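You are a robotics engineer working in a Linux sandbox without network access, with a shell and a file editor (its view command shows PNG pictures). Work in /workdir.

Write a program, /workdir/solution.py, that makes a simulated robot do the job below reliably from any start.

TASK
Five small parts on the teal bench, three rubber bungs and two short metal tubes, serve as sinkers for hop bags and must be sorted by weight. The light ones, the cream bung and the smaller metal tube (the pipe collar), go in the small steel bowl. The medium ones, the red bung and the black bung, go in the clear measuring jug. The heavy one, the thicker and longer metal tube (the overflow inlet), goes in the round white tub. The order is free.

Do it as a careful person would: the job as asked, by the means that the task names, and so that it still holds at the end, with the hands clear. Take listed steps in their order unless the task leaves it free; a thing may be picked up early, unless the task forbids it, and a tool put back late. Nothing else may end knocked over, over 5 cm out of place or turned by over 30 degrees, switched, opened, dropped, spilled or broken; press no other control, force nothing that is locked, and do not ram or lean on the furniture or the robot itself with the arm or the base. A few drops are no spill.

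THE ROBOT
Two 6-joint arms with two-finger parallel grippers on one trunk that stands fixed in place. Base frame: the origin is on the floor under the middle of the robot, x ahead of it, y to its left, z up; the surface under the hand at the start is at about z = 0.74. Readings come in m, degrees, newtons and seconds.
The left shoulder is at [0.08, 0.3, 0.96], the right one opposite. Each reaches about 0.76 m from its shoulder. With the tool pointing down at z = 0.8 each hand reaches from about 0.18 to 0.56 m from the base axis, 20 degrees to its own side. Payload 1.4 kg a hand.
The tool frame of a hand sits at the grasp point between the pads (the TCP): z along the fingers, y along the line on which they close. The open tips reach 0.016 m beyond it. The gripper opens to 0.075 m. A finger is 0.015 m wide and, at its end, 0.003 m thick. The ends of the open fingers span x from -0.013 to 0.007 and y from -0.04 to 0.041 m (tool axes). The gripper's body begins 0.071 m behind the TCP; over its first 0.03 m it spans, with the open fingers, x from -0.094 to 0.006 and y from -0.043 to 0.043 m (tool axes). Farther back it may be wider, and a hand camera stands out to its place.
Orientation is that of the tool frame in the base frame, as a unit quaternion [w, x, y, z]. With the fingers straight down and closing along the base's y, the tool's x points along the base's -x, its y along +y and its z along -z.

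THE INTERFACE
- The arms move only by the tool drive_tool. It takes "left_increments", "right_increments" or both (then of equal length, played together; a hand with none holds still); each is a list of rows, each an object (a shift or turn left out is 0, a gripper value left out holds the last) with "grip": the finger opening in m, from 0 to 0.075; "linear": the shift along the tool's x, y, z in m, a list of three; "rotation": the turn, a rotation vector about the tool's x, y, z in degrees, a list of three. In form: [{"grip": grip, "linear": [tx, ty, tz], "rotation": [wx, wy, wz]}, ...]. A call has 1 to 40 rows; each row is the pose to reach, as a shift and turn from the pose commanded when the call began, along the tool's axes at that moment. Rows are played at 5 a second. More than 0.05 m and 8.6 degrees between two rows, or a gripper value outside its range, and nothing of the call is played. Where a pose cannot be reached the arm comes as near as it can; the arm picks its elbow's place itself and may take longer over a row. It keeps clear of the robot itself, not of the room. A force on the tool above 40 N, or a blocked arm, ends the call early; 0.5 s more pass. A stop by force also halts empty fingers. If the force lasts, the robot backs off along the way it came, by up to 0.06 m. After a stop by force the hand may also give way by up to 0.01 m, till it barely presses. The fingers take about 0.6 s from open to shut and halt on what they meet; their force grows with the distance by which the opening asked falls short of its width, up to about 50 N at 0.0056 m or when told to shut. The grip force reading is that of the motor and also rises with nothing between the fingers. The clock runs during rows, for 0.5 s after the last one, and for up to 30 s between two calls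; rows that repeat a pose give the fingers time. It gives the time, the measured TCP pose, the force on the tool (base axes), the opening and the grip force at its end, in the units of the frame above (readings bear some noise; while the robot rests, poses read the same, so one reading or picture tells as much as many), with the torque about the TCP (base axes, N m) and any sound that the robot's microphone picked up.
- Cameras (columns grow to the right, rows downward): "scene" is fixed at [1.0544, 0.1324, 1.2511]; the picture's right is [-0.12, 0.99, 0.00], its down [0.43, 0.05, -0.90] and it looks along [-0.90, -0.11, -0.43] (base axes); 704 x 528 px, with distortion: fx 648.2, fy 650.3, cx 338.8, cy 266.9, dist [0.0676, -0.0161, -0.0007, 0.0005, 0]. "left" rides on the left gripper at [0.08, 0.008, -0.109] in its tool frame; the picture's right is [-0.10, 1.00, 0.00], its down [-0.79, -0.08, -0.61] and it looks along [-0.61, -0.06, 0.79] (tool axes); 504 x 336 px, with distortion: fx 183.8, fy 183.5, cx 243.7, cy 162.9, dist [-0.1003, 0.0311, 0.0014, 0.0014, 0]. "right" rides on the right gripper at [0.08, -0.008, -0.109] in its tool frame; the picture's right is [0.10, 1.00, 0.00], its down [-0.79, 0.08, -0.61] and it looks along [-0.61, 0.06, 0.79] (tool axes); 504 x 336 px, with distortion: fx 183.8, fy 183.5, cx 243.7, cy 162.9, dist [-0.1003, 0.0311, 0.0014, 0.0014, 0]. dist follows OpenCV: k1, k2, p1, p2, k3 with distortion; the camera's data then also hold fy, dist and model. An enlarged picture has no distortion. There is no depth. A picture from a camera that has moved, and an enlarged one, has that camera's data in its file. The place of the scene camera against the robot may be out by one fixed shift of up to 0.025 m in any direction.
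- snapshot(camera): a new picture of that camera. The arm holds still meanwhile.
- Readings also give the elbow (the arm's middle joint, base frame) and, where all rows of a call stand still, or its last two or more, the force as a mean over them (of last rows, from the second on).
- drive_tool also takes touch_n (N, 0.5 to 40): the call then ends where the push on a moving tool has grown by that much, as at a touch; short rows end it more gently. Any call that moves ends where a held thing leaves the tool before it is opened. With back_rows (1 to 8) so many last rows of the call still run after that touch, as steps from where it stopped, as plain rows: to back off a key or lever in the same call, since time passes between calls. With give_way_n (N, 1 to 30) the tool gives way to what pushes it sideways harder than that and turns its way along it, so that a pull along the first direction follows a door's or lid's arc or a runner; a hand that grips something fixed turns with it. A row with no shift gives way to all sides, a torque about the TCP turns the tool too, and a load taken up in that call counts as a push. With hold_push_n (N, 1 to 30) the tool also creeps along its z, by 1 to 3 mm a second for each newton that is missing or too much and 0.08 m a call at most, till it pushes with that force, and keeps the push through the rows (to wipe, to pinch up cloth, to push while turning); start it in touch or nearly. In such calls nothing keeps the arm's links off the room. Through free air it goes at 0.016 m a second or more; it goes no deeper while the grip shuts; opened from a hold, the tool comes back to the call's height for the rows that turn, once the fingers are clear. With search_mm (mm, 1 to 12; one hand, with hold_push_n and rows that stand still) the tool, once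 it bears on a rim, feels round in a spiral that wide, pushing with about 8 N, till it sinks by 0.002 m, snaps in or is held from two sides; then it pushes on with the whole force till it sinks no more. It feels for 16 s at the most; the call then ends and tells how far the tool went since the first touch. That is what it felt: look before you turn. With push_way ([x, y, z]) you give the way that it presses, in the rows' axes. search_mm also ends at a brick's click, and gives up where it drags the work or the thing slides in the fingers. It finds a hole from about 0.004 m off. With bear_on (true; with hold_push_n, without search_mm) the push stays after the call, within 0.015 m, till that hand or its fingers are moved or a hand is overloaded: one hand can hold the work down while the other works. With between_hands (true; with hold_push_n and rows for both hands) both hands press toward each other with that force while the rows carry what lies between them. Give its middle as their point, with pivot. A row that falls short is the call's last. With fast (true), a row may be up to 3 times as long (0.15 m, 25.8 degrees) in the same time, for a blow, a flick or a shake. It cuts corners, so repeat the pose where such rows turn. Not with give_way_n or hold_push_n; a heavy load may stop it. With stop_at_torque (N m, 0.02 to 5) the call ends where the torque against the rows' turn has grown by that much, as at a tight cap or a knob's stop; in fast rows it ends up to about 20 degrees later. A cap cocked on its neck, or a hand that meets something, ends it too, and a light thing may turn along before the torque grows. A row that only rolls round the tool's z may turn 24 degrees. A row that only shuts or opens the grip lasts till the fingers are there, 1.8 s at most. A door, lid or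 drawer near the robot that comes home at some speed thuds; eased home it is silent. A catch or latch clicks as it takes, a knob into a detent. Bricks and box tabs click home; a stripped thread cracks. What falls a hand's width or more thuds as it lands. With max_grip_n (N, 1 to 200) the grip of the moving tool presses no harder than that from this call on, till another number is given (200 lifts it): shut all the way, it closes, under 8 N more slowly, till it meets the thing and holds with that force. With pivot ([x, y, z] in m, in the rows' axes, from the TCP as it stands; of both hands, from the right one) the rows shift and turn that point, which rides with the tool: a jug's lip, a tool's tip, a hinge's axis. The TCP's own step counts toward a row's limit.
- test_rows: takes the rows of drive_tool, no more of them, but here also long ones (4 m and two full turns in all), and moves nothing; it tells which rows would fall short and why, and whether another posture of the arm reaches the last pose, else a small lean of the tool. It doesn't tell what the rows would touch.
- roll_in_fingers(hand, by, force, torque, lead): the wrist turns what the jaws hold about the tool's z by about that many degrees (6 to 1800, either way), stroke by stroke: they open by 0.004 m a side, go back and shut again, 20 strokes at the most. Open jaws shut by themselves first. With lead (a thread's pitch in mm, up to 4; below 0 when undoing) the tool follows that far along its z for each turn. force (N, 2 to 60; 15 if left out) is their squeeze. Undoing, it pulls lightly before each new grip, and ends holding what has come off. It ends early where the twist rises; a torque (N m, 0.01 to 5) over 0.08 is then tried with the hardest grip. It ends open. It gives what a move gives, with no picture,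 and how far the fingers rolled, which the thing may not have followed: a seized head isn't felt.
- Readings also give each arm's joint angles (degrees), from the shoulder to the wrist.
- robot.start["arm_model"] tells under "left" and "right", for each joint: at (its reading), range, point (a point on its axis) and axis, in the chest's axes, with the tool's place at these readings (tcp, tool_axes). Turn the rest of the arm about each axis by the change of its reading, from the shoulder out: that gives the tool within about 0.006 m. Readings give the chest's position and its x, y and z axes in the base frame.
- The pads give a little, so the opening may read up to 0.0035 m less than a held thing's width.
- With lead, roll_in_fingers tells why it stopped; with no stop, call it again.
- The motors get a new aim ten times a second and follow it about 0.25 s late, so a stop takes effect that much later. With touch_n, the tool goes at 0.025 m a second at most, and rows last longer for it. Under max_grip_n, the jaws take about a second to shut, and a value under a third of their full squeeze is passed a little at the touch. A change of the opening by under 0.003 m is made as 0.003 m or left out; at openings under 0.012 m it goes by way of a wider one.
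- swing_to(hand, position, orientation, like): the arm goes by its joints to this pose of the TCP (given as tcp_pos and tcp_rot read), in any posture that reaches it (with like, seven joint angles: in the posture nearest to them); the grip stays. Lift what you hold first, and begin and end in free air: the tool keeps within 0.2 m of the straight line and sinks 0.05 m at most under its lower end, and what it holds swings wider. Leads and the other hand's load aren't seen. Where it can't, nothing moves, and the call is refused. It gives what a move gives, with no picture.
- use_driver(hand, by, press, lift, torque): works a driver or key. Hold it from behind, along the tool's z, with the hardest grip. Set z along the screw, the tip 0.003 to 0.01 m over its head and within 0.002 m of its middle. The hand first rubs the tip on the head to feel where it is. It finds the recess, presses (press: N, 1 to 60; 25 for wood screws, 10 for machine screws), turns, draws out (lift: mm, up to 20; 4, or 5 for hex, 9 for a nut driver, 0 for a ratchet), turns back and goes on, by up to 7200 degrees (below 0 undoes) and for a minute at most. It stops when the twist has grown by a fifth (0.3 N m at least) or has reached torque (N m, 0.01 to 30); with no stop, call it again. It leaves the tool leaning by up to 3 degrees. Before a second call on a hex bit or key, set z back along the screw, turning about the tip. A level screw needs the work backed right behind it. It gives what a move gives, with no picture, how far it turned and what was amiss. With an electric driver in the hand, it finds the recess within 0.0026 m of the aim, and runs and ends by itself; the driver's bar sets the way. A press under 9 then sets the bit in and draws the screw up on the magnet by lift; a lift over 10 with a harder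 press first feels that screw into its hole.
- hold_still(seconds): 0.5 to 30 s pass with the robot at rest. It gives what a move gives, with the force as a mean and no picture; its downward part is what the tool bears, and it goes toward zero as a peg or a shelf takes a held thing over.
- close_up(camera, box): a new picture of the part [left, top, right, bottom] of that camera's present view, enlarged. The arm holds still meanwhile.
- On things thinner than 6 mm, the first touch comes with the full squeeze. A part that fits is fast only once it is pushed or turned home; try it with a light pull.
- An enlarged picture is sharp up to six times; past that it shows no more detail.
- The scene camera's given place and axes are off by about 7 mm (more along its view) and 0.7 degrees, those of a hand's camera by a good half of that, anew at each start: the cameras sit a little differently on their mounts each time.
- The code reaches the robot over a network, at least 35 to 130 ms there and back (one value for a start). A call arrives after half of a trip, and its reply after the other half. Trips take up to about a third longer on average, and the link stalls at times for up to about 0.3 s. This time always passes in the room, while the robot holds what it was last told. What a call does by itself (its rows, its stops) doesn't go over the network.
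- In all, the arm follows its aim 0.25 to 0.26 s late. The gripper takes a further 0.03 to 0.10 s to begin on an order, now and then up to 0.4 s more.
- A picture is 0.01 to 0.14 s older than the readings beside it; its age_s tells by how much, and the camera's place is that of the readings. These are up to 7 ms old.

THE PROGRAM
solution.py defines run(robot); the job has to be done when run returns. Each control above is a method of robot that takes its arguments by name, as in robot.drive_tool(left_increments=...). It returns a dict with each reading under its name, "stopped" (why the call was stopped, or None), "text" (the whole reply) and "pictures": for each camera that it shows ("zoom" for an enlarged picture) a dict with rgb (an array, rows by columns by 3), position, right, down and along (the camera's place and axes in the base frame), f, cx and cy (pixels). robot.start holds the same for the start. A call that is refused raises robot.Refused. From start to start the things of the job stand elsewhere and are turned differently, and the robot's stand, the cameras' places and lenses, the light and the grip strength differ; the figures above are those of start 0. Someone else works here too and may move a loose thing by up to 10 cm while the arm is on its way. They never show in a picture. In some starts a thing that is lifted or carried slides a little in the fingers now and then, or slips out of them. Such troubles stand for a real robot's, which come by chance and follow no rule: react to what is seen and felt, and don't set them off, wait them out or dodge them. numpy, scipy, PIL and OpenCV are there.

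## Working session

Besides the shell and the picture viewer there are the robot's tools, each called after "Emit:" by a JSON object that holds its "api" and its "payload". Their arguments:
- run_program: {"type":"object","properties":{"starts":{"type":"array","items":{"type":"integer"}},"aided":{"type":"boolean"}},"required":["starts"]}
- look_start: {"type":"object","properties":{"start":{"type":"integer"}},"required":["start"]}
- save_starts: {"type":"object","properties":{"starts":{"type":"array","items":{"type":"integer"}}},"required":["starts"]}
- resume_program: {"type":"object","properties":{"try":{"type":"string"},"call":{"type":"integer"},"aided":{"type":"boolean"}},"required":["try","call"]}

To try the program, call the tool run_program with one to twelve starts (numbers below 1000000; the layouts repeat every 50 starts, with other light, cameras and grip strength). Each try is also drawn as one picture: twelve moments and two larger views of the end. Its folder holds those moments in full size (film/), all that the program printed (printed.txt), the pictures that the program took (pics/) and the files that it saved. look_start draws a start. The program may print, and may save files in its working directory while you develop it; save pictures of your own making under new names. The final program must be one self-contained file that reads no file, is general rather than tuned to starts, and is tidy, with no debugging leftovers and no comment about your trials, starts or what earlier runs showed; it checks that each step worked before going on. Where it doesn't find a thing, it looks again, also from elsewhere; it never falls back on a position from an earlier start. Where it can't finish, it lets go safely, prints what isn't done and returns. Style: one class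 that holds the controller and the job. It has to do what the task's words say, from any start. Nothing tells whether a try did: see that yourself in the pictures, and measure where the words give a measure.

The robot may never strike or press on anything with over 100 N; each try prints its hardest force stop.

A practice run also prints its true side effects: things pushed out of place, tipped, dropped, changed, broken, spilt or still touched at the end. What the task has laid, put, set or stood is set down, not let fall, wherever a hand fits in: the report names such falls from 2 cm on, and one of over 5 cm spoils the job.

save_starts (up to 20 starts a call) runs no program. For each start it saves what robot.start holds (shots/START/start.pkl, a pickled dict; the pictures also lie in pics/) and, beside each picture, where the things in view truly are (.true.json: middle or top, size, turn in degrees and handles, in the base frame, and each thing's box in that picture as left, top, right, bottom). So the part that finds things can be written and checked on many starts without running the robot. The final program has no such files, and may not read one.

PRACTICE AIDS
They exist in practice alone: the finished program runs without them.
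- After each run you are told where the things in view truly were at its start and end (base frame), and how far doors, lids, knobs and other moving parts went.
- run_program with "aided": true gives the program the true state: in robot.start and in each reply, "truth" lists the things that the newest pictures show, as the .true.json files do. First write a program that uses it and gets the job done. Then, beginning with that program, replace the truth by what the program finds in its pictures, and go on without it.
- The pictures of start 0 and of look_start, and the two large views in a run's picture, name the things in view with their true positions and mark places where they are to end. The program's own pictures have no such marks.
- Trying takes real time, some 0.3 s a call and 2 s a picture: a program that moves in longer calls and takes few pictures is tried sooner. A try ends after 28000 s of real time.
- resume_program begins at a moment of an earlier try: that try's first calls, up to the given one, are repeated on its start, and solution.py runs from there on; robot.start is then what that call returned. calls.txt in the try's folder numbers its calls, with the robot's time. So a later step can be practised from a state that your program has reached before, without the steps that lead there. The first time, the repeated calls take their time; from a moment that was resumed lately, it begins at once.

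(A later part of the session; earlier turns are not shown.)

View /tmp/v0.png

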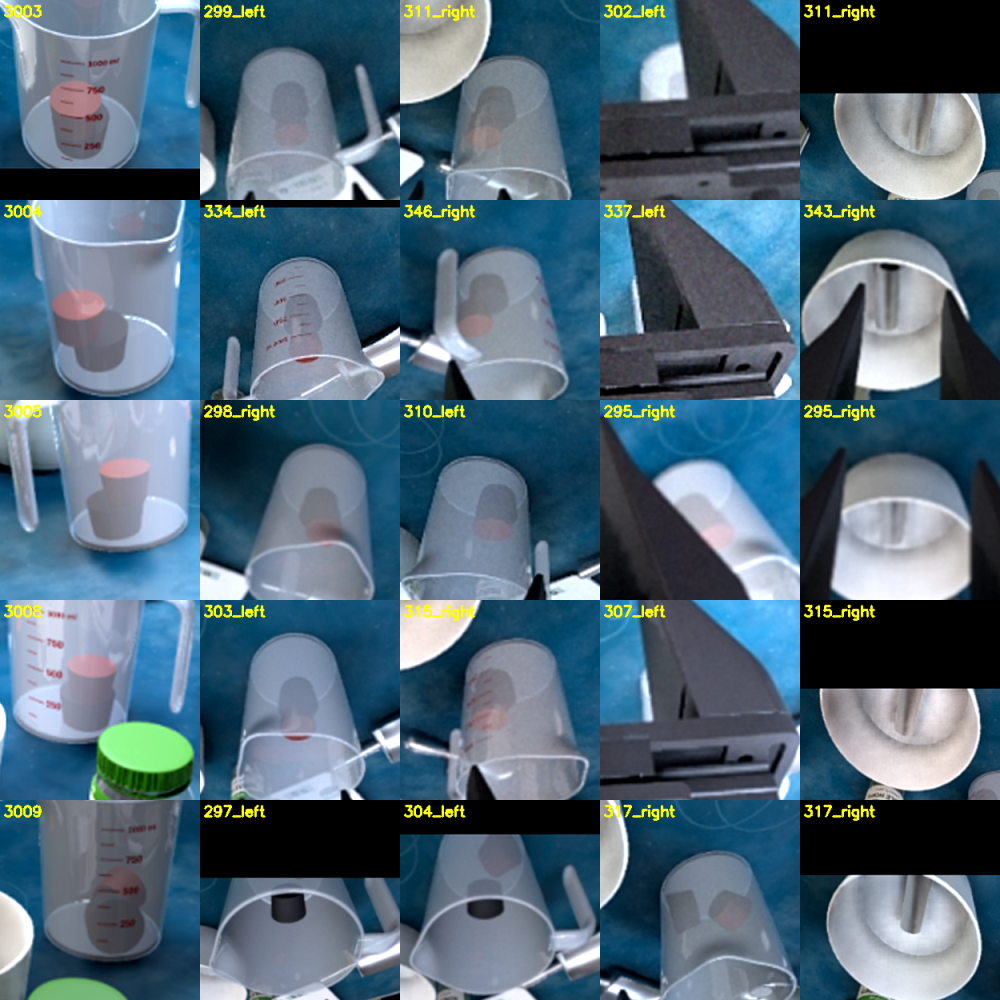

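View /tmp/v1.png

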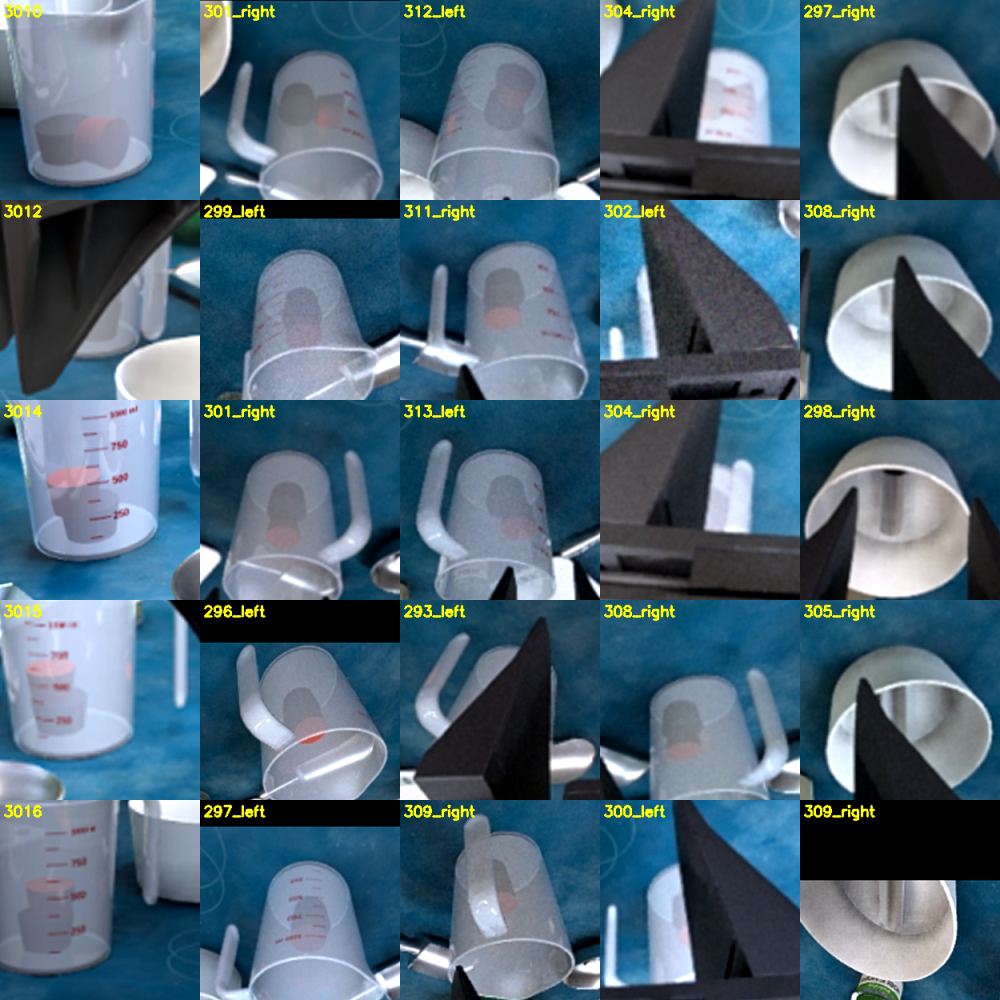

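View /tmp/v2.png

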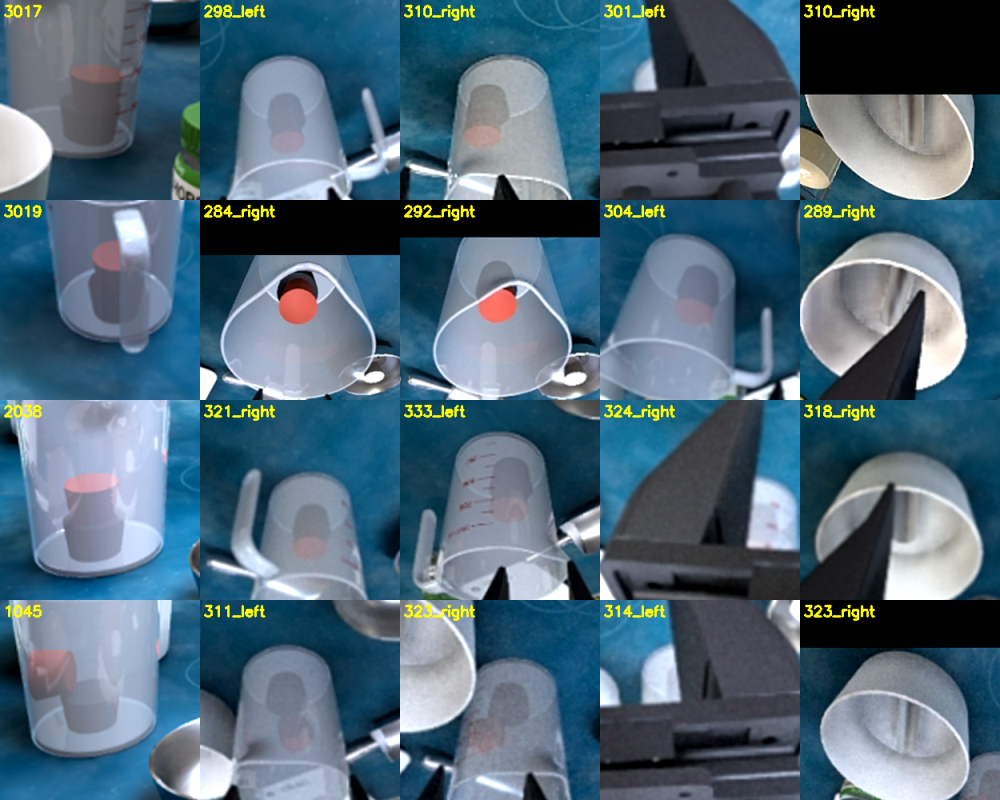

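Emit:
{"api": "run_program", "payload": {"starts": [3021,3023,3024,3026,3027,3028,3031,3032,3034,3036,3037,3039]}}

```text
start 3021: the program ran to its end; ended at 333 s after 281 calls; force stops 0; side effects: none; picture: runs/047_start3021/film.png
truly, at the start (base frame, m): pipe collar middle [0.36, 0.22, 0.749], turned -90.0 degrees; weighing bowl middle [0.539, 0.279, 0.763], turned -172.0 degrees; rubber bung middle [0.42, 0.222, 0.754], turned 34.0 degrees; rubber bung middle [0.251, -0.011, 0.754], turned -160.0 degrees; measuring jug middle [0.574, 0.049, 0.812], turned 75.0 degrees; rubber bung middle [0.382, 0.144, 0.754], turned -20.0 degrees; overflow inlet middle [0.35, -0.19, 0.753], turned -90.0 degrees; grist tub middle [0.52, -0.155, 0.783], turned -81.0 degrees; middle bench drawer middle [0.4, -0.24, 0.628], slid to 0.0 (shut 0.0, open 0.34); left bench drawer middle [0.4, 0.21, 0.628], slid to 0.0 (shut 0.0, open 0.34); yeast glass middle [0.645, -0.36, 0.79], turned -90.0 degrees; teaspoon middle [0.52, -0.52, 0.747], turned -85.0 degrees; hop jar middle [0.675, -0.16, 0.786], turned -83.0 degrees; kitchen scale tare button middle [0.764, -0.175, 0.759], slid to -0.0 (shut 0.0, open 0.002); grain scoop middle [0.715, 0.08, 0.761], turned -87.0 degrees; lid middle [0.6, -0.69, 0.859], turned -102.0 degrees
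truly, at the end (base frame, m): pipe collar middle [0.538, 0.263, 0.756], turned -88.0 degrees; weighing bowl middle [0.539, 0.279, 0.763], turned -173.0 degrees; rubber bung middle [0.538, 0.293, 0.761], turned 34.0 degrees; measuring jug middle [0.576, 0.048, 0.812], turned 75.0 degrees; overflow inlet middle [0.521, -0.157, 0.757], turned -75.0 degrees; grist tub middle [0.52, -0.155, 0.783], turned -81.0 degrees; teaspoon middle [0.52, -0.52, 0.747], turned -85.0 degrees; middle bench drawer middle [0.4, -0.24, 0.628], slid to 0.0 (shut 0.0, open 0.34); yeast glass middle [0.645, -0.36, 0.79], turned -90.0 degrees; left bench drawer middle [0.4, 0.21, 0.628], slid to 0.0 (shut 0.0, open 0.34); lid middle [0.6, -0.69, 0.859], turned -102.0 degrees; right bench drawer middle [0.4, -0.69, 0.628], slid to 0.0 (shut 0.0, open 0.34); malt jar middle [0.6, -0.69, 0.801], turned -102.0 degrees
truly, parts that move: middle bench drawer slides from 0 (shut) to 340 (open) mm: 0 at the start, 0 to 0 on the way, 0 at the end; left bench drawer slides from 0 (shut) to 340 (open) mm: 0 at the start, 0 to 0 on the way, 0 at the end; kitchen scale tare button slides from 0 (shut) to 2 (open) mm: -0 at the start, -0 to -0 on the way, -0 at the end; right bench drawer slides from 0 (shut) to 340 (open) mm: 0 at the start, 0 to 0 on the way, 0 at the end

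start 3023: the program ran to its end; ended at 338 s after 281 calls; force stops 0; side effects: none; picture: runs/047_start3023/film.png
truly, at the start (base frame, m): pipe collar middle [0.41, 0.27, 0.749], turned -90.0 degrees; weighing bowl middle [0.603, 0.305, 0.763], turned -4.0 degrees; rubber bung middle [0.322, 0.142, 0.754], turned -106.0 degrees; rubber bung middle [0.438, -0.023, 0.754], turned 49.0 degrees; measuring jug middle [0.62, 0.097, 0.812], turned 67.0 degrees; rubber bung middle [0.459, 0.111, 0.754], turned 140.0 degrees; overflow inlet middle [0.4, -0.14, 0.753], turned -90.0 degrees; grist tub middle [0.502, -0.262, 0.783], turned 8.0 degrees; teaspoon middle [0.57, -0.47, 0.747], turned -85.0 degrees; yeast glass middle [0.695, -0.31, 0.79], turned -90.0 degrees; lid middle [0.725, -0.11, 0.829], turned -83.0 degrees; hop jar middle [0.725, -0.11, 0.786], turned -83.0 degrees; crown cap middle [0.74, -0.44, 0.743], turned -90.0 degrees; crown cap middle [0.74, -0.5, 0.743], turned -90.0 degrees; lid middle [0.65, -0.64, 0.859], turned -102.0 degrees; grain scoop middle [0.765, 0.13, 0.761], turned -87.0 degrees
truly, at the end (base frame, m): pipe collar middle [0.607, 0.324, 0.756], turned -105.0 degrees; weighing bowl middle [0.603, 0.305, 0.763], turned -4.0 degrees; rubber bung middle [0.601, 0.287, 0.761], turned -76.0 degrees; measuring jug middle [0.622, 0.097, 0.812], turned 68.0 degrees; grist tub middle [0.502, -0.262, 0.783], turned 8.0 degrees; teaspoon middle [0.57, -0.47, 0.747], turned -85.0 degrees; left bench drawer middle [0.45, 0.26, 0.628], slid to 0.0 (shut 0.0, open 0.34); right bench drawer middle [0.45, -0.64, 0.628], slid to 0.0 (shut 0.0, open 0.34); middle bench drawer middle [0.45, -0.19, 0.628], slid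 to 0.0 (shut 0.0, open 0.34); lid middle [0.65, -0.64, 0.859], turned -102.0 degrees
truly, parts that move: middle bench drawer slides from 0 (shut) to 340 (open) mm: 0 at the start, 0 to 0 on the way, 0 at the end; left bench drawer slides from 0 (shut) to 340 (open) mm: 0 at the start, 0 to 0 on the way, 0 at the end; kitchen scale tare button slides from 0 (shut) to 2 (open) mm: -0 at the start, -0 to -0 on the way, -0 at the end; right bench drawer slides from 0 (shut) to 340 (open) mm: 0 at the start, 0 to 0 on the way, 0 at the end

start 3024: the program ran to its end; ended at 363 s after 301 calls; force stops 0; side effects: none; picture: runs/047_start3024/film.png
truly, at the start (base frame, m): pipe collar middle [0.41, 0.22, 0.749], turned -90.0 degrees; weighing bowl middle [0.583, 0.182, 0.763], turned -106.0 degrees; rubber bung middle [0.401, 0.128, 0.754], turned -129.0 degrees; rubber bung middle [0.387, -0.03, 0.754], turned -114.0 degrees; measuring jug middle [0.618, 0.014, 0.812], turned 4.0 degrees; rubber bung middle [0.48, 0.006, 0.754], turned 104.0 degrees; overflow inlet middle [0.4, -0.19, 0.753], turned -90.0 degrees; grist tub middle [0.555, -0.17, 0.783], turned 82.0 degrees; yeast glass middle [0.695, -0.36, 0.79], turned -90.0 degrees; teaspoon middle [0.57, -0.52, 0.747], turned -85.0 degrees; lid middle [0.725, -0.16, 0.829], turned -83.0 degrees; hop jar middle [0.725, -0.16, 0.786], turned -83.0 degrees; grain scoop middle [0.765, 0.08, 0.761], turned -87.0 degrees
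truly, at the end (base frame, m): pipe collar middle [0.588, 0.201, 0.756], turned -106.0 degrees; weighing bowl middle [0.583, 0.182, 0.763], turned -106.0 degrees; rubber bung middle [0.577, 0.167, 0.761], turned -111.0 degrees; measuring jug middle [0.619, 0.013, 0.812], turned 4.0 degrees; grist tub middle [0.555, -0.17, 0.783], turned 81.0 degrees; teaspoon middle [0.57, -0.52, 0.747], turned -85.0 degrees; middle bench drawer middle [0.45, -0.24, 0.628], slid to 0.0 (shut 0.0, open 0.34); left bench drawer middle [0.45, 0.21, 0.628], slid to 0.0 (shut 0.0, open 0.34); yeast glass middle [0.695, -0.36, 0.79], turned -90.0 degrees
truly, parts that move: middle bench drawer slides from 0 (shut) to 340 (open) mm: 0 at the start, 0 to 0 on the way, 0 at the end; left bench drawer slides from 0 (shut) to 340 (open) mm: 0 at the start, 0 to 0 on the way, 0 at the end; kitchen scale tare button slides from 0 (shut) to 2 (open) mm: -0 at the start, -0 to -0 on the way, -0 at the end

start 3026: the program ran to its end; ended at 356 s after 289 calls; force stops 0; side effects: none; picture: runs/047_start3026/film.png
truly, at the start (base frame, m): pipe collar middle [0.41, 0.22, 0.749], turned -90.0 degrees; weighing bowl middle [0.638, 0.359, 0.763], turned 172.0 degrees; rubber bung middle [0.419, 0.093, 0.754], turned -104.0 degrees; rubber bung middle [0.436, -0.115, 0.754], turned -176.0 degrees; measuring jug middle [0.61, 0.033, 0.812], turned 15.0 degrees; rubber bung middle [0.402, 0.008, 0.754], turned 26.0 degrees; overflow inlet middle [0.4, -0.19, 0.753], turned -90.0 degrees; grist tub middle [0.543, -0.242, 0.783], turned -167.0 degrees; yeast glass middle [0.695, -0.36, 0.79], turned -90.0 degrees; teaspoon middle [0.57, -0.52, 0.747], turned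 -85.0 degrees; lid middle [0.725, -0.16, 0.829], turned -83.0 degrees; hop jar middle [0.725, -0.16, 0.786], turned -83.0 degrees; crown cap middle [0.74, -0.55, 0.743], turned -90.0 degrees; grain scoop middle [0.765, 0.08, 0.761], turned -87.0 degrees
truly, at the end (base frame, m): pipe collar middle [0.637, 0.378, 0.756], turned -89.0 degrees; weighing bowl middle [0.638, 0.359, 0.763], turned 172.0 degrees; rubber bung middle [0.639, 0.343, 0.761], turned -74.0 degrees; measuring jug middle [0.613, 0.031, 0.812], turned 15.0 degrees; grist tub middle [0.543, -0.242, 0.783], turned -167.0 degrees; teaspoon middle [0.57, -0.52, 0.747], turned -85.0 degrees; middle bench drawer middle [0.45, -0.24, 0.628], slid to 0.0 (shut 0.0, open 0.34); left bench drawer middle [0.45, 0.21, 0.628], slid to 0.0 (shut 0.0, open 0.34); yeast glass middle [0.695, -0.36, 0.79], turned -90.0 degrees
truly, parts that move: middle bench drawer slides from 0 (shut) to 340 (open) mm: 0 at the start, 0 to 0 on the way, 0 at the end; left bench drawer slides from 0 (shut) to 340 (open) mm: 0 at the start, 0 to 0 on the way, 0 at the end; kitchen scale tare button slides from 0 (shut) to 2 (open) mm: -0 at the start, -0 to -0 on the way, -0 at the end

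start 3027: the program ran to its end; ended at 359 s after 287 calls; force stops 0; side effects: none; picture: runs/047_start3027/film.png
truly, at the start (base frame, m): pipe collar middle [0.36, 0.22, 0.749], turned -90.0 degrees; weighing bowl middle [0.491, 0.286, 0.763], turned 44.0 degrees; rubber bung middle [0.234, 0.152, 0.754], turned 68.0 degrees; rubber bung middle [0.29, -0.013, 0.754], turned -169.0 degrees; measuring jug middle [0.565, 0.069, 0.812], turned 180.0 degrees; rubber bung middle [0.421, 0.036, 0.754], turned 65.0 degrees; overflow inlet middle [0.35, -0.19, 0.753], turned -90.0 degrees; grist tub middle [0.506, -0.214, 0.783], turned 172.0 degrees; yeast glass middle [0.645, -0.36, 0.79], turned -90.0 degrees; teaspoon middle [0.52, -0.52, 0.747], turned -85.0 degrees; lid middle [0.675, -0.16, 0.829], turned -83.0 degrees; hop jar middle [0.675, -0.16, 0.786], turned -83.0 degrees; crown cap middle [0.69, -0.49, 0.743], turned -90.0 degrees; kitchen scale tare button middle [0.764, -0.175, 0.759], slid to -0.0 (shut 0.0, open 0.002); crown cap middle [0.69, -0.55, 0.743], turned -90.0 degrees; grain scoop middle [0.715, 0.08, 0.761], turned -87.0 degrees
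truly, at the end (base frame, m): pipe collar middle [0.491, 0.304, 0.756], turned -90.0 degrees; weighing bowl middle [0.491, 0.285, 0.763], turned 44.0 degrees; rubber bung middle [0.492, 0.272, 0.761], turned 113.0 degrees; measuring jug middle [0.571, 0.065, 0.812], turned 179.0 degrees; overflow inlet middle [0.506, -0.214, 0.757], turned -75.0 degrees; grist tub middle [0.506, -0.214, 0.783], turned 172.0 degrees; teaspoon middle [0.52, -0.52, 0.747], turned -85.0 degrees; yeast glass middle [0.645, -0.36, 0.79], turned -90.0 degrees; lid middle [0.6, -0.69, 0.859], turned -102.0 degrees; malt jar middle [0.6, -0.69, 0.801], turned -102.0 degrees
truly, parts that move: kitchen scale tare button slides from 0 (shut) to 2 (open) mm: -0 at the start, -0 to -0 on the way, -0 at the end; left bench drawer slides from 0 (shut) to 340 (open) mm: 0 at the start, 0 to 0 on the way, 0 at the end; middle bench drawer slides from 0 (shut) to 340 (open) mm: 0 at the start, 0 to 0 on the way, 0 at the end; right bench drawer slides from 0 (shut) to 340 (open) mm: 0 at the start, 0 to 0 on the way, 0 at the end

start 3028: the program ran to its end; ended at 344 s after 280 calls; force stops 0; side effects: none; picture: runs/047_start3028/film.png
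truly, at the start (base frame, m): pipe collar middle [0.36, 0.22, 0.749], turned -90.0 degrees; weighing bowl middle [0.554, 0.303, 0.763], turned -141.0 degrees; rubber bung middle [0.253, 0.067, 0.754], turned -74.0 degrees; rubber bung middle [0.274, -0.147, 0.754], turned -174.0 degrees; measuring jug middle [0.537, 0.021, 0.812], turned -59.0 degrees; rubber bung middle [0.342, -0.042, 0.754], turned -122.0 degrees; overflow inlet middle [0.35, -0.19, 0.753], turned -90.0 degrees; grist tub middle [0.45, -0.318, 0.783], turned 102.0 degrees; yeast glass middle [0.645, -0.36, 0.79], turned -90.0 degrees; teaspoon middle [0.52, -0.52, 0.747], turned -85.0 degrees; lid middle [0.675, -0.16, 0.829], turned -83.0 degrees; hop jar middle [0.675, -0.16, 0.786], turned -83.0 degrees; grain scoop middle [0.715, 0.08, 0.761], turned -87.0 degrees; crown cap middle [0.69, -0.55, 0.743], turned -90.0 degrees; lid middle [0.6, -0.69, 0.859], turned -102.0 degrees; grain bowl middle [0.829, 0.351, 0.79], turned -75.0 degrees
truly, at the end (base frame, m): pipe collar middle [0.554, 0.323, 0.756], turned -92.0 degrees; weighing bowl middle [0.554, 0.303, 0.763], turned -141.0 degrees; rubber bung middle [0.554, 0.286, 0.761], turned -14.0 degrees; measuring jug middle [0.539, 0.02, 0.812], turned -59.0 degrees; overflow inlet middle [0.451, -0.32, 0.757], turned -90.0 degrees; grist tub middle [0.45, -0.318, 0.783], turned 102.0 degrees; teaspoon middle [0.52, -0.52, 0.747], turned -85.0 degrees; middle bench drawer middle [0.4, -0.24, 0.628], slid to 0.0 (shut 0.0, open 0.34); yeast glass middle [0.645, -0.36, 0.79], turned -90.0 degrees; lid middle [0.6, -0.69, 0.859], turned -102.0 degrees; malt jar middle [0.6, -0.69, 0.801], turned -102.0 degrees
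truly, parts that move: kitchen scale tare button slides from 0 (shut) to 2 (open) mm: -0 at the start, -0 to -0 on the way, -0 at the end; capper bell slides from 0 (shut) to 32 (open) mm: 0 at the start, 0 to 0 on the way, 0 at the end; middle bench drawer slides from 0 (shut) to 340 (open) mm: 0 at the start, 0 to 0 on the way, 0 at the end

start 3031: the program ran to its end; ended at 356 s after 277 calls; force stops 0; side effects: none; picture: runs/047_start3031/film.png
truly, at the start (base frame, m): pipe collar middle [0.36, 0.17, 0.749], turned -90.0 degrees; weighing bowl middle [0.582, 0.298, 0.763], turned 106.0 degrees; rubber bung middle [0.307, 0.02, 0.754], turned -150.0 degrees; rubber bung middle [0.293, -0.156, 0.754], turned 146.0 degrees; measuring jug middle [0.489, -0.057, 0.812], turned 4.0 degrees; rubber bung middle [0.256, -0.058, 0.754], turned -123.0 degrees; overflow inlet middle [0.35, -0.24, 0.753], turned -90.0 degrees; grist tub middle [0.487, -0.363, 0.783], turned -9.0 degrees; middle bench drawer middle [0.4, -0.29, 0.628], slid to 0.0 (shut 0.0, open 0.34); yeast glass middle [0.645, -0.41, 0.79], turned -90.0 degrees; left bench drawer middle [0.4, 0.16, 0.628], slid to 0.0 (shut 0.0, open 0.34); lid middle [0.675, -0.21, 0.829], turned -83.0 degrees; hop jar middle [0.675, -0.21, 0.786], turned -83.0 degrees; teaspoon middle [0.52, -0.57, 0.747], turned -85.0 degrees; kitchen scale tare button middle [0.764, -0.225, 0.759], slid to -0.0 (shut 0.0, open 0.002); crown cap middle [0.69, -0.54, 0.743], turned -90.0 degrees
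truly, at the end (base frame, m): pipe collar middle [0.582, 0.316, 0.756], turned -93.0 degrees; weighing bowl middle [0.582, 0.298, 0.763], turned 106.0 degrees; rubber bung middle [0.58, 0.282, 0.761], turned -105.0 degrees; measuring jug middle [0.489, -0.057, 0.812], turned 4.0 degrees; overflow inlet middle [0.488, -0.365, 0.757], turned -105.0 degrees; grist tub middle [0.487, -0.363, 0.783], turned -9.0 degrees; teaspoon middle [0.52, -0.57, 0.747], turned -85.0 degrees; middle bench drawer middle [0.4, -0.29, 0.628], slid to 0.0 (shut 0.0, open 0.34); yeast glass middle [0.645, -0.41, 0.79], turned -90.0 degrees; left bench drawer middle [0.4, 0.16, 0.628], slid to 0.0 (shut 0.0, open 0.34)
truly, parts that move: middle bench drawer slides from 0 (shut) to 340 (open) mm: 0 at the start, 0 to 0 on the way, 0 at the end; left bench drawer slides from 0 (shut) to 340 (open) mm: 0 at the start, 0 to 0 on the way, 0 at the end; kitchen scale tare button slides from 0 (shut) to 2 (open) mm: -0 at the start, -0 to -0 on the way, -0 at the end

start 3032: the program ran to its end; ended at 339 s after 286 calls; force stops 0; side effects: none; picture: runs/047_start3032/film.png
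truly, at the start (base frame, m): pipe collar middle [0.36, 0.27, 0.749], turned -90.0 degrees; weighing bowl middle [0.464, 0.387, 0.763], turned 139.0 degrees; rubber bung middle [0.432, 0.152, 0.754], turned -100.0 degrees; rubber bung middle [0.262, -0.066, 0.754], turned 43.0 degrees; measuring jug middle [0.574, 0.097, 0.812], turned -81.0 degrees; rubber bung middle [0.274, 0.117, 0.754], turned -4.0 degrees; overflow inlet middle [0.35, -0.14, 0.753], turned -90.0 degrees; grist tub middle [0.531, -0.092, 0.783], turned 92.0 degrees; teaspoon middle [0.52, -0.47, 0.747], turned -85.0 degrees; yeast glass middle [0.645, -0.31, 0.79], turned -90.0 degrees; lid middle [0.675, -0.11, 0.829], turned -83.0 degrees; hop jar middle [0.675, -0.11, 0.786], turned -83.0 degrees; grain scoop middle [0.715, 0.13, 0.761], turned -87.0 degrees; lid middle [0.6, -0.64, 0.859], turned -102.0 degrees; malt jar middle [0.6, -0.64, 0.801], turned -102.0 degrees; beer bottle middle [0.83, -0.38, 0.853], turned -67.0 degrees
truly, at the end (base frame, m): pipe collar middle [0.46, 0.408, 0.756], turned -79.0 degrees; weighing bowl middle [0.464, 0.387, 0.763], turned 139.0 degrees; rubber bung middle [0.467, 0.371, 0.761], turned -70.0 degrees; measuring jug middle [0.578, 0.095, 0.812], turned -81.0 degrees; overflow inlet middle [0.531, -0.094, 0.757], turned -60.0 degrees; grist tub middle [0.531, -0.092, 0.783], turned 92.0 degrees; teaspoon middle [0.52, -0.47, 0.747], turned -85.0 degrees; lid middle [0.6, -0.64, 0.859], turned -102.0 degrees; yeast glass middle [0.645, -0.31, 0.79], turned -90.0 degrees; middle bench drawer middle [0.4, -0.19, 0.628], slid to 0.0 (shut 0.0, open 0.34); malt jar middle [0.6, -0.64, 0.801], turned -102.0 degrees
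truly, parts that move: kitchen scale tare button slides from 0 (shut) to 2 (open) mm: -0 at the start, -0 to -0 on the way, -0 at the end; capper bell slides from 0 (shut) to 32 (open) mm: 0 at the start, 0 to 0 on the way, 0 at the end; dial turns from 0 (shut) to 355 (open) degrees: 0 at the start, 0 to 0 on the way, 0 at the end; middle bench drawer slides from 0 (shut) to 340 (open) mm: 0 at the start, 0 to 0 on the way, 0 at the end

start 3034: the program ran to its end; ended at 362 s after 285 calls; force stops 0; side effects: none; picture: runs/047_start3034/film.png
truly, at the start (base frame, m): pipe collar middle [0.41, 0.22, 0.749], turned -90.0 degrees; weighing bowl middle [0.546, 0.221, 0.763], turned -18.0 degrees; rubber bung middle [0.351, 0.096, 0.754], turned -95.0 degrees; rubber bung middle [0.336, -0.098, 0.754], turned -18.0 degrees; measuring jug middle [0.581, 0.012, 0.812], turned -3.0 degrees; rubber bung middle [0.311, -0.018, 0.754], turned -71.0 degrees; overflow inlet middle [0.4, -0.19, 0.753], turned -90.0 degrees; grist tub middle [0.547, -0.194, 0.783], turned -5.0 degrees; middle bench drawer middle [0.45, -0.24, 0.628], slid to 0.0 (shut 0.0, open 0.34); left bench drawer middle [0.45, 0.21, 0.628], slid to 0.0 (shut 0.0, open 0.34); yeast glass middle [0.695, -0.36, 0.79], turned -90.0 degrees; teaspoon middle [0.57, -0.52, 0.747], turned -85.0 degrees; lid middle [0.725, -0.16, 0.829], turned -83.0 degrees; hop jar middle [0.725, -0.16, 0.786], turned -83.0 degrees; crown cap middle [0.74, -0.55, 0.743], turned -90.0 degrees; grain scoop middle [0.765, 0.08, 0.761], turned -87.0 degrees
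truly, at the end (base frame, m): pipe collar middle [0.552, 0.242, 0.756], turned -105.0 degrees; weighing bowl middle [0.546, 0.221, 0.763], turned -18.0 degrees; rubber bung middle [0.541, 0.205, 0.761], turned -59.0 degrees; measuring jug middle [0.583, 0.011, 0.812], turned -3.0 degrees; grist tub middle [0.547, -0.194, 0.783], turned -5.0 degrees; teaspoon middle [0.57, -0.52, 0.747], turned -85.0 degrees; middle bench drawer middle [0.45, -0.24, 0.628], slid to 0.0 (shut 0.0, open 0.34); left bench drawer middle [0.45, 0.21, 0.628], slid to 0.0 (shut 0.0, open 0.34)
truly, parts that move: middle bench drawer slides from 0 (shut) to 340 (open) mm: 0 at the start, 0 to 0 on the way, 0 at the end; left bench drawer slides from 0 (shut) to 340 (open) mm: 0 at the start, 0 to 0 on the way, 0 at the end

start 3036: the program ran to its end; ended at 327 s after 278 calls; force stops 0; side effects: none; picture: runs/047_start3036/film.png
truly, at the start (base frame, m): pipe collar middle [0.41, 0.22, 0.749], turned -90.0 degrees; weighing bowl middle [0.54, 0.25, 0.763], turned -101.0 degrees; rubber bung middle [0.374, 0.026, 0.754], turned -149.0 degrees; rubber bung middle [0.293, -0.098, 0.754], turned 75.0 degrees; measuring jug middle [0.526, -0.035, 0.812], turned 103.0 degrees; rubber bung middle [0.304, 0.002, 0.754], turned -15.0 degrees; overflow inlet middle [0.4, -0.19, 0.753], turned -90.0 degrees; grist tub middle [0.538, -0.227, 0.783], turned -179.0 degrees; middle bench drawer middle [0.45, -0.24, 0.628], slid to 0.0 (shut 0.0, open 0.34); left bench drawer middle [0.45, 0.21, 0.628], slid to 0.0 (shut 0.0, open 0.34); yeast glass middle [0.695, -0.36, 0.79], turned -90.0 degrees; teaspoon middle [0.57, -0.52, 0.747], turned -85.0 degrees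; lid middle [0.725, -0.16, 0.829], turned -83.0 degrees; hop jar middle [0.725, -0.16, 0.786], turned -83.0 degrees; crown cap middle [0.74, -0.55, 0.743], turned -90.0 degrees
truly, at the end (base frame, m): pipe collar middle [0.54, 0.232, 0.756], turned -87.0 degrees; weighing bowl middle [0.54, 0.25, 0.763], turned -101.0 degrees; rubber bung middle [0.54, 0.265, 0.761], turned -134.0 degrees; measuring jug middle [0.527, -0.034, 0.812], turned 103.0 degrees; grist tub middle [0.538, -0.227, 0.783], turned -179.0 degrees; teaspoon middle [0.57, -0.52, 0.747], turned -85.0 degrees; middle bench drawer middle [0.45, -0.24, 0.628], slid to 0.0 (shut 0.0, open 0.34); left bench drawer middle [0.45, 0.21, 0.628], slid to 0.0 (shut 0.0, open 0.34); yeast glass middle [0.695, -0.36, 0.79], turned -90.0 degrees
truly, parts that move: middle bench drawer slides from 0 (shut) to 340 (open) mm: 0 at the start, 0 to 0 on the way, 0 at the end; left bench drawer slides from 0 (shut) to 340 (open) mm: 0 at the start, 0 to 0 on the way, 0 at the end; kitchen scale tare button slides from 0 (shut) to 2 (open) mm: -0 at the start, -0 to -0 on the way, -0 at the end

start 3037: the program ran to its end; ended at 359 s after 286 calls; force stops 0; side effects: none; picture: runs/047_start3037/film.png
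truly, at the start (base frame, m): pipe collar middle [0.36, 0.27, 0.749], turned -90.0 degrees; weighing bowl middle [0.51, 0.367, 0.763], turned -22.0 degrees; rubber bung middle [0.328, 0.14, 0.754], turned -149.0 degrees; rubber bung middle [0.303, 0.04, 0.754], turned 152.0 degrees; measuring jug middle [0.562, 0.092, 0.812], turned -104.0 degrees; rubber bung middle [0.398, 0.109, 0.754], turned 165.0 degrees; overflow inlet middle [0.35, -0.14, 0.753], turned -90.0 degrees; grist tub middle [0.521, -0.172, 0.783], turned -175.0 degrees; teaspoon middle [0.52, -0.47, 0.747], turned -85.0 degrees; yeast glass middle [0.645, -0.31, 0.79], turned -90.0 degrees; lid middle [0.675, -0.11, 0.829], turned -83.0 degrees; hop jar middle [0.675, -0.11, 0.786], turned -83.0 degrees; grain scoop middle [0.715, 0.13, 0.761], turned -87.0 degrees; crown cap middle [0.69, -0.5, 0.743], turned -90.0 degrees; lid middle [0.6, -0.64, 0.859], turned -102.0 degrees; malt jar middle [0.6, -0.64, 0.801], turned -102.0 degrees
truly, at the end (base frame, m): pipe collar middle [0.505, 0.386, 0.756], turned -76.0 degrees; weighing bowl middle [0.51, 0.367, 0.763], turned -21.0 degrees; rubber bung middle [0.512, 0.35, 0.761], turned -104.0 degrees; measuring jug middle [0.562, 0.092, 0.812], turned -104.0 degrees; overflow inlet middle [0.523, -0.173, 0.757], turned -75.0 degrees; grist tub middle [0.521, -0.172, 0.783], turned -175.0 degrees; teaspoon middle [0.52, -0.47, 0.747], turned -85.0 degrees; lid middle [0.6, -0.64, 0.859], turned -102.0 degrees; yeast glass middle [0.645, -0.31, 0.79], turned -90.0 degrees; middle bench drawer middle [0.4, -0.19, 0.628], slid to 0.0 (shut 0.0, open 0.34); malt jar middle [0.6, -0.64, 0.801], turned -102.0 degrees
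truly, parts that move: kitchen scale tare button slides from 0 (shut) to 2 (open) mm: -0 at the start, -0 to -0 on the way, -0 at the end; middle bench drawer slides from 0 (shut) to 340 (open) mm: 0 at the start, 0 to 0 on the way, 0 at the end; left bench drawer slides from 0 (shut) to 340 (open) mm: 0 at the start, 0 to 0 on the way, 0 at the end

start 3039: the program ran to its end; ended at 344 s after 286 calls; force stops 0; side effects: none; picture: runs/047_start3039/film.png
truly, at the start (base frame, m): pipe collar middle [0.41, 0.22, 0.749], turned -90.0 degrees; weighing bowl middle [0.546, 0.331, 0.763], turned -171.0 degrees; rubber bung middle [0.336, 0.08, 0.754], turned 73.0 degrees; rubber bung middle [0.445, -0.027, 0.754], turned -137.0 degrees; measuring jug middle [0.623, 0.041, 0.812], turned 85.0 degrees; rubber bung middle [0.498, 0.041, 0.754], turned -90.0 degrees; overflow inlet middle [0.4, -0.19, 0.753], turned -90.0 degrees; grist tub middle [0.572, -0.179, 0.783], turned -79.0 degrees; yeast glass middle [0.695, -0.36, 0.79], turned -90.0 degrees; teaspoon middle [0.57, -0.52, 0.747], turned -85.0 degrees; lid middle [0.725, -0.16, 0.829], turned -83.0 degrees; hop jar middle [0.725, -0.16, 0.786], turned -83.0 degrees; crown cap middle [0.74, -0.49, 0.743], turned -90.0 degrees; crown cap middle [0.74, -0.55, 0.743], turned -90.0 degrees; grain scoop middle [0.765, 0.08, 0.761], turned -87.0 degrees
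truly, at the end (base frame, m): pipe collar middle [0.545, 0.349, 0.756], turned -91.0 degrees; weighing bowl middle [0.546, 0.331, 0.763], turned -171.0 degrees; rubber bung middle [0.545, 0.315, 0.761], turned 118.0 degrees; measuring jug middle [0.624, 0.04, 0.812], turned 85.0 degrees; grist tub middle [0.572, -0.179, 0.783], turned -79.0 degrees; teaspoon middle [0.57, -0.52, 0.747], turned -85.0 degrees; middle bench drawer middle [0.45, -0.24, 0.628], slid to 0.0 (shut 0.0, open 0.34); left bench drawer middle [0.45, 0.21, 0.628], slid to 0.0 (shut 0.0, open 0.34); yeast glass middle [0.695, -0.36, 0.79], turned -90.0 degrees
truly, parts that move: middle bench drawer slides from 0 (shut) to 340 (open) mm: 0 at the start, 0 to 0 on the way, 0 at the end; left bench drawer slides from 0 (shut) to 340 (open) mm: 0 at the start, 0 to 0 on the way, 0 at the end; kitchen scale tare button slides from 0 (shut) to 2 (open) mm: -0 at the start, -0 to -0 on the way, -0 at the end
```

```bash
cd /workdir && export OMP_NUM_THREADS=1 OPENBLAS_NUM_THREADS=1 && cp solution.py dev/final_047.py && rm -f /tmp/v[0-9].png && python src/verify.py 047_start3021,.576,.048,.52,-.155 047_start3023,.622,.097,.502,-.262 047_start3024,.619,.013,.555,-.17 047_start3026,.613,.031,.543,-.242 047_start3027,.571,.065,.506,-.214 047_start3028,.539,.02,.45,-.318 047_start3031,.489,-.057,.487,-.363 047_start3032,.578,.095,.531,-.092 047_start3034,.583,.011,.547,-.194 047_start3036,.527,-.034,.538,-.227 047_start3037,.562,.092,.521,-.172 047_start3039,.624,.04,.572,-.179 && python -c "
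import cv2,numpy as np
im=np.vstack([cv2.imread(f'/tmp/v{i}.png') for i in range(3)])
im=np.hstack([im[:,:750],im[:,1000:]])
im=np.hstack([im[:1500],im[1500:]])
cv2.imwrite('/tmp/v.png',cv2.resize(im,None,fx=0.72,fy=0.72,interpolation=cv2.INTER_AREA))"; cat /tmp/dry_new_*.txt | awk '{print $1,$3}' | sort | uniq -c; grep -h " FAIL " /tmp/dry_new_*.txt | cut -c1-1200; pgrep -fa dry.py
```

```text
      1 moved_hidden SETBACK
     44 moved_hidden ok
      6 moved_hidden_near SETBACK
     41 moved_hidden_near ok
13963 timeout 3000 python dry.py moved_hidden 100 190
13965 timeout 3000 python dry.py moved_hidden_near 200 290
```

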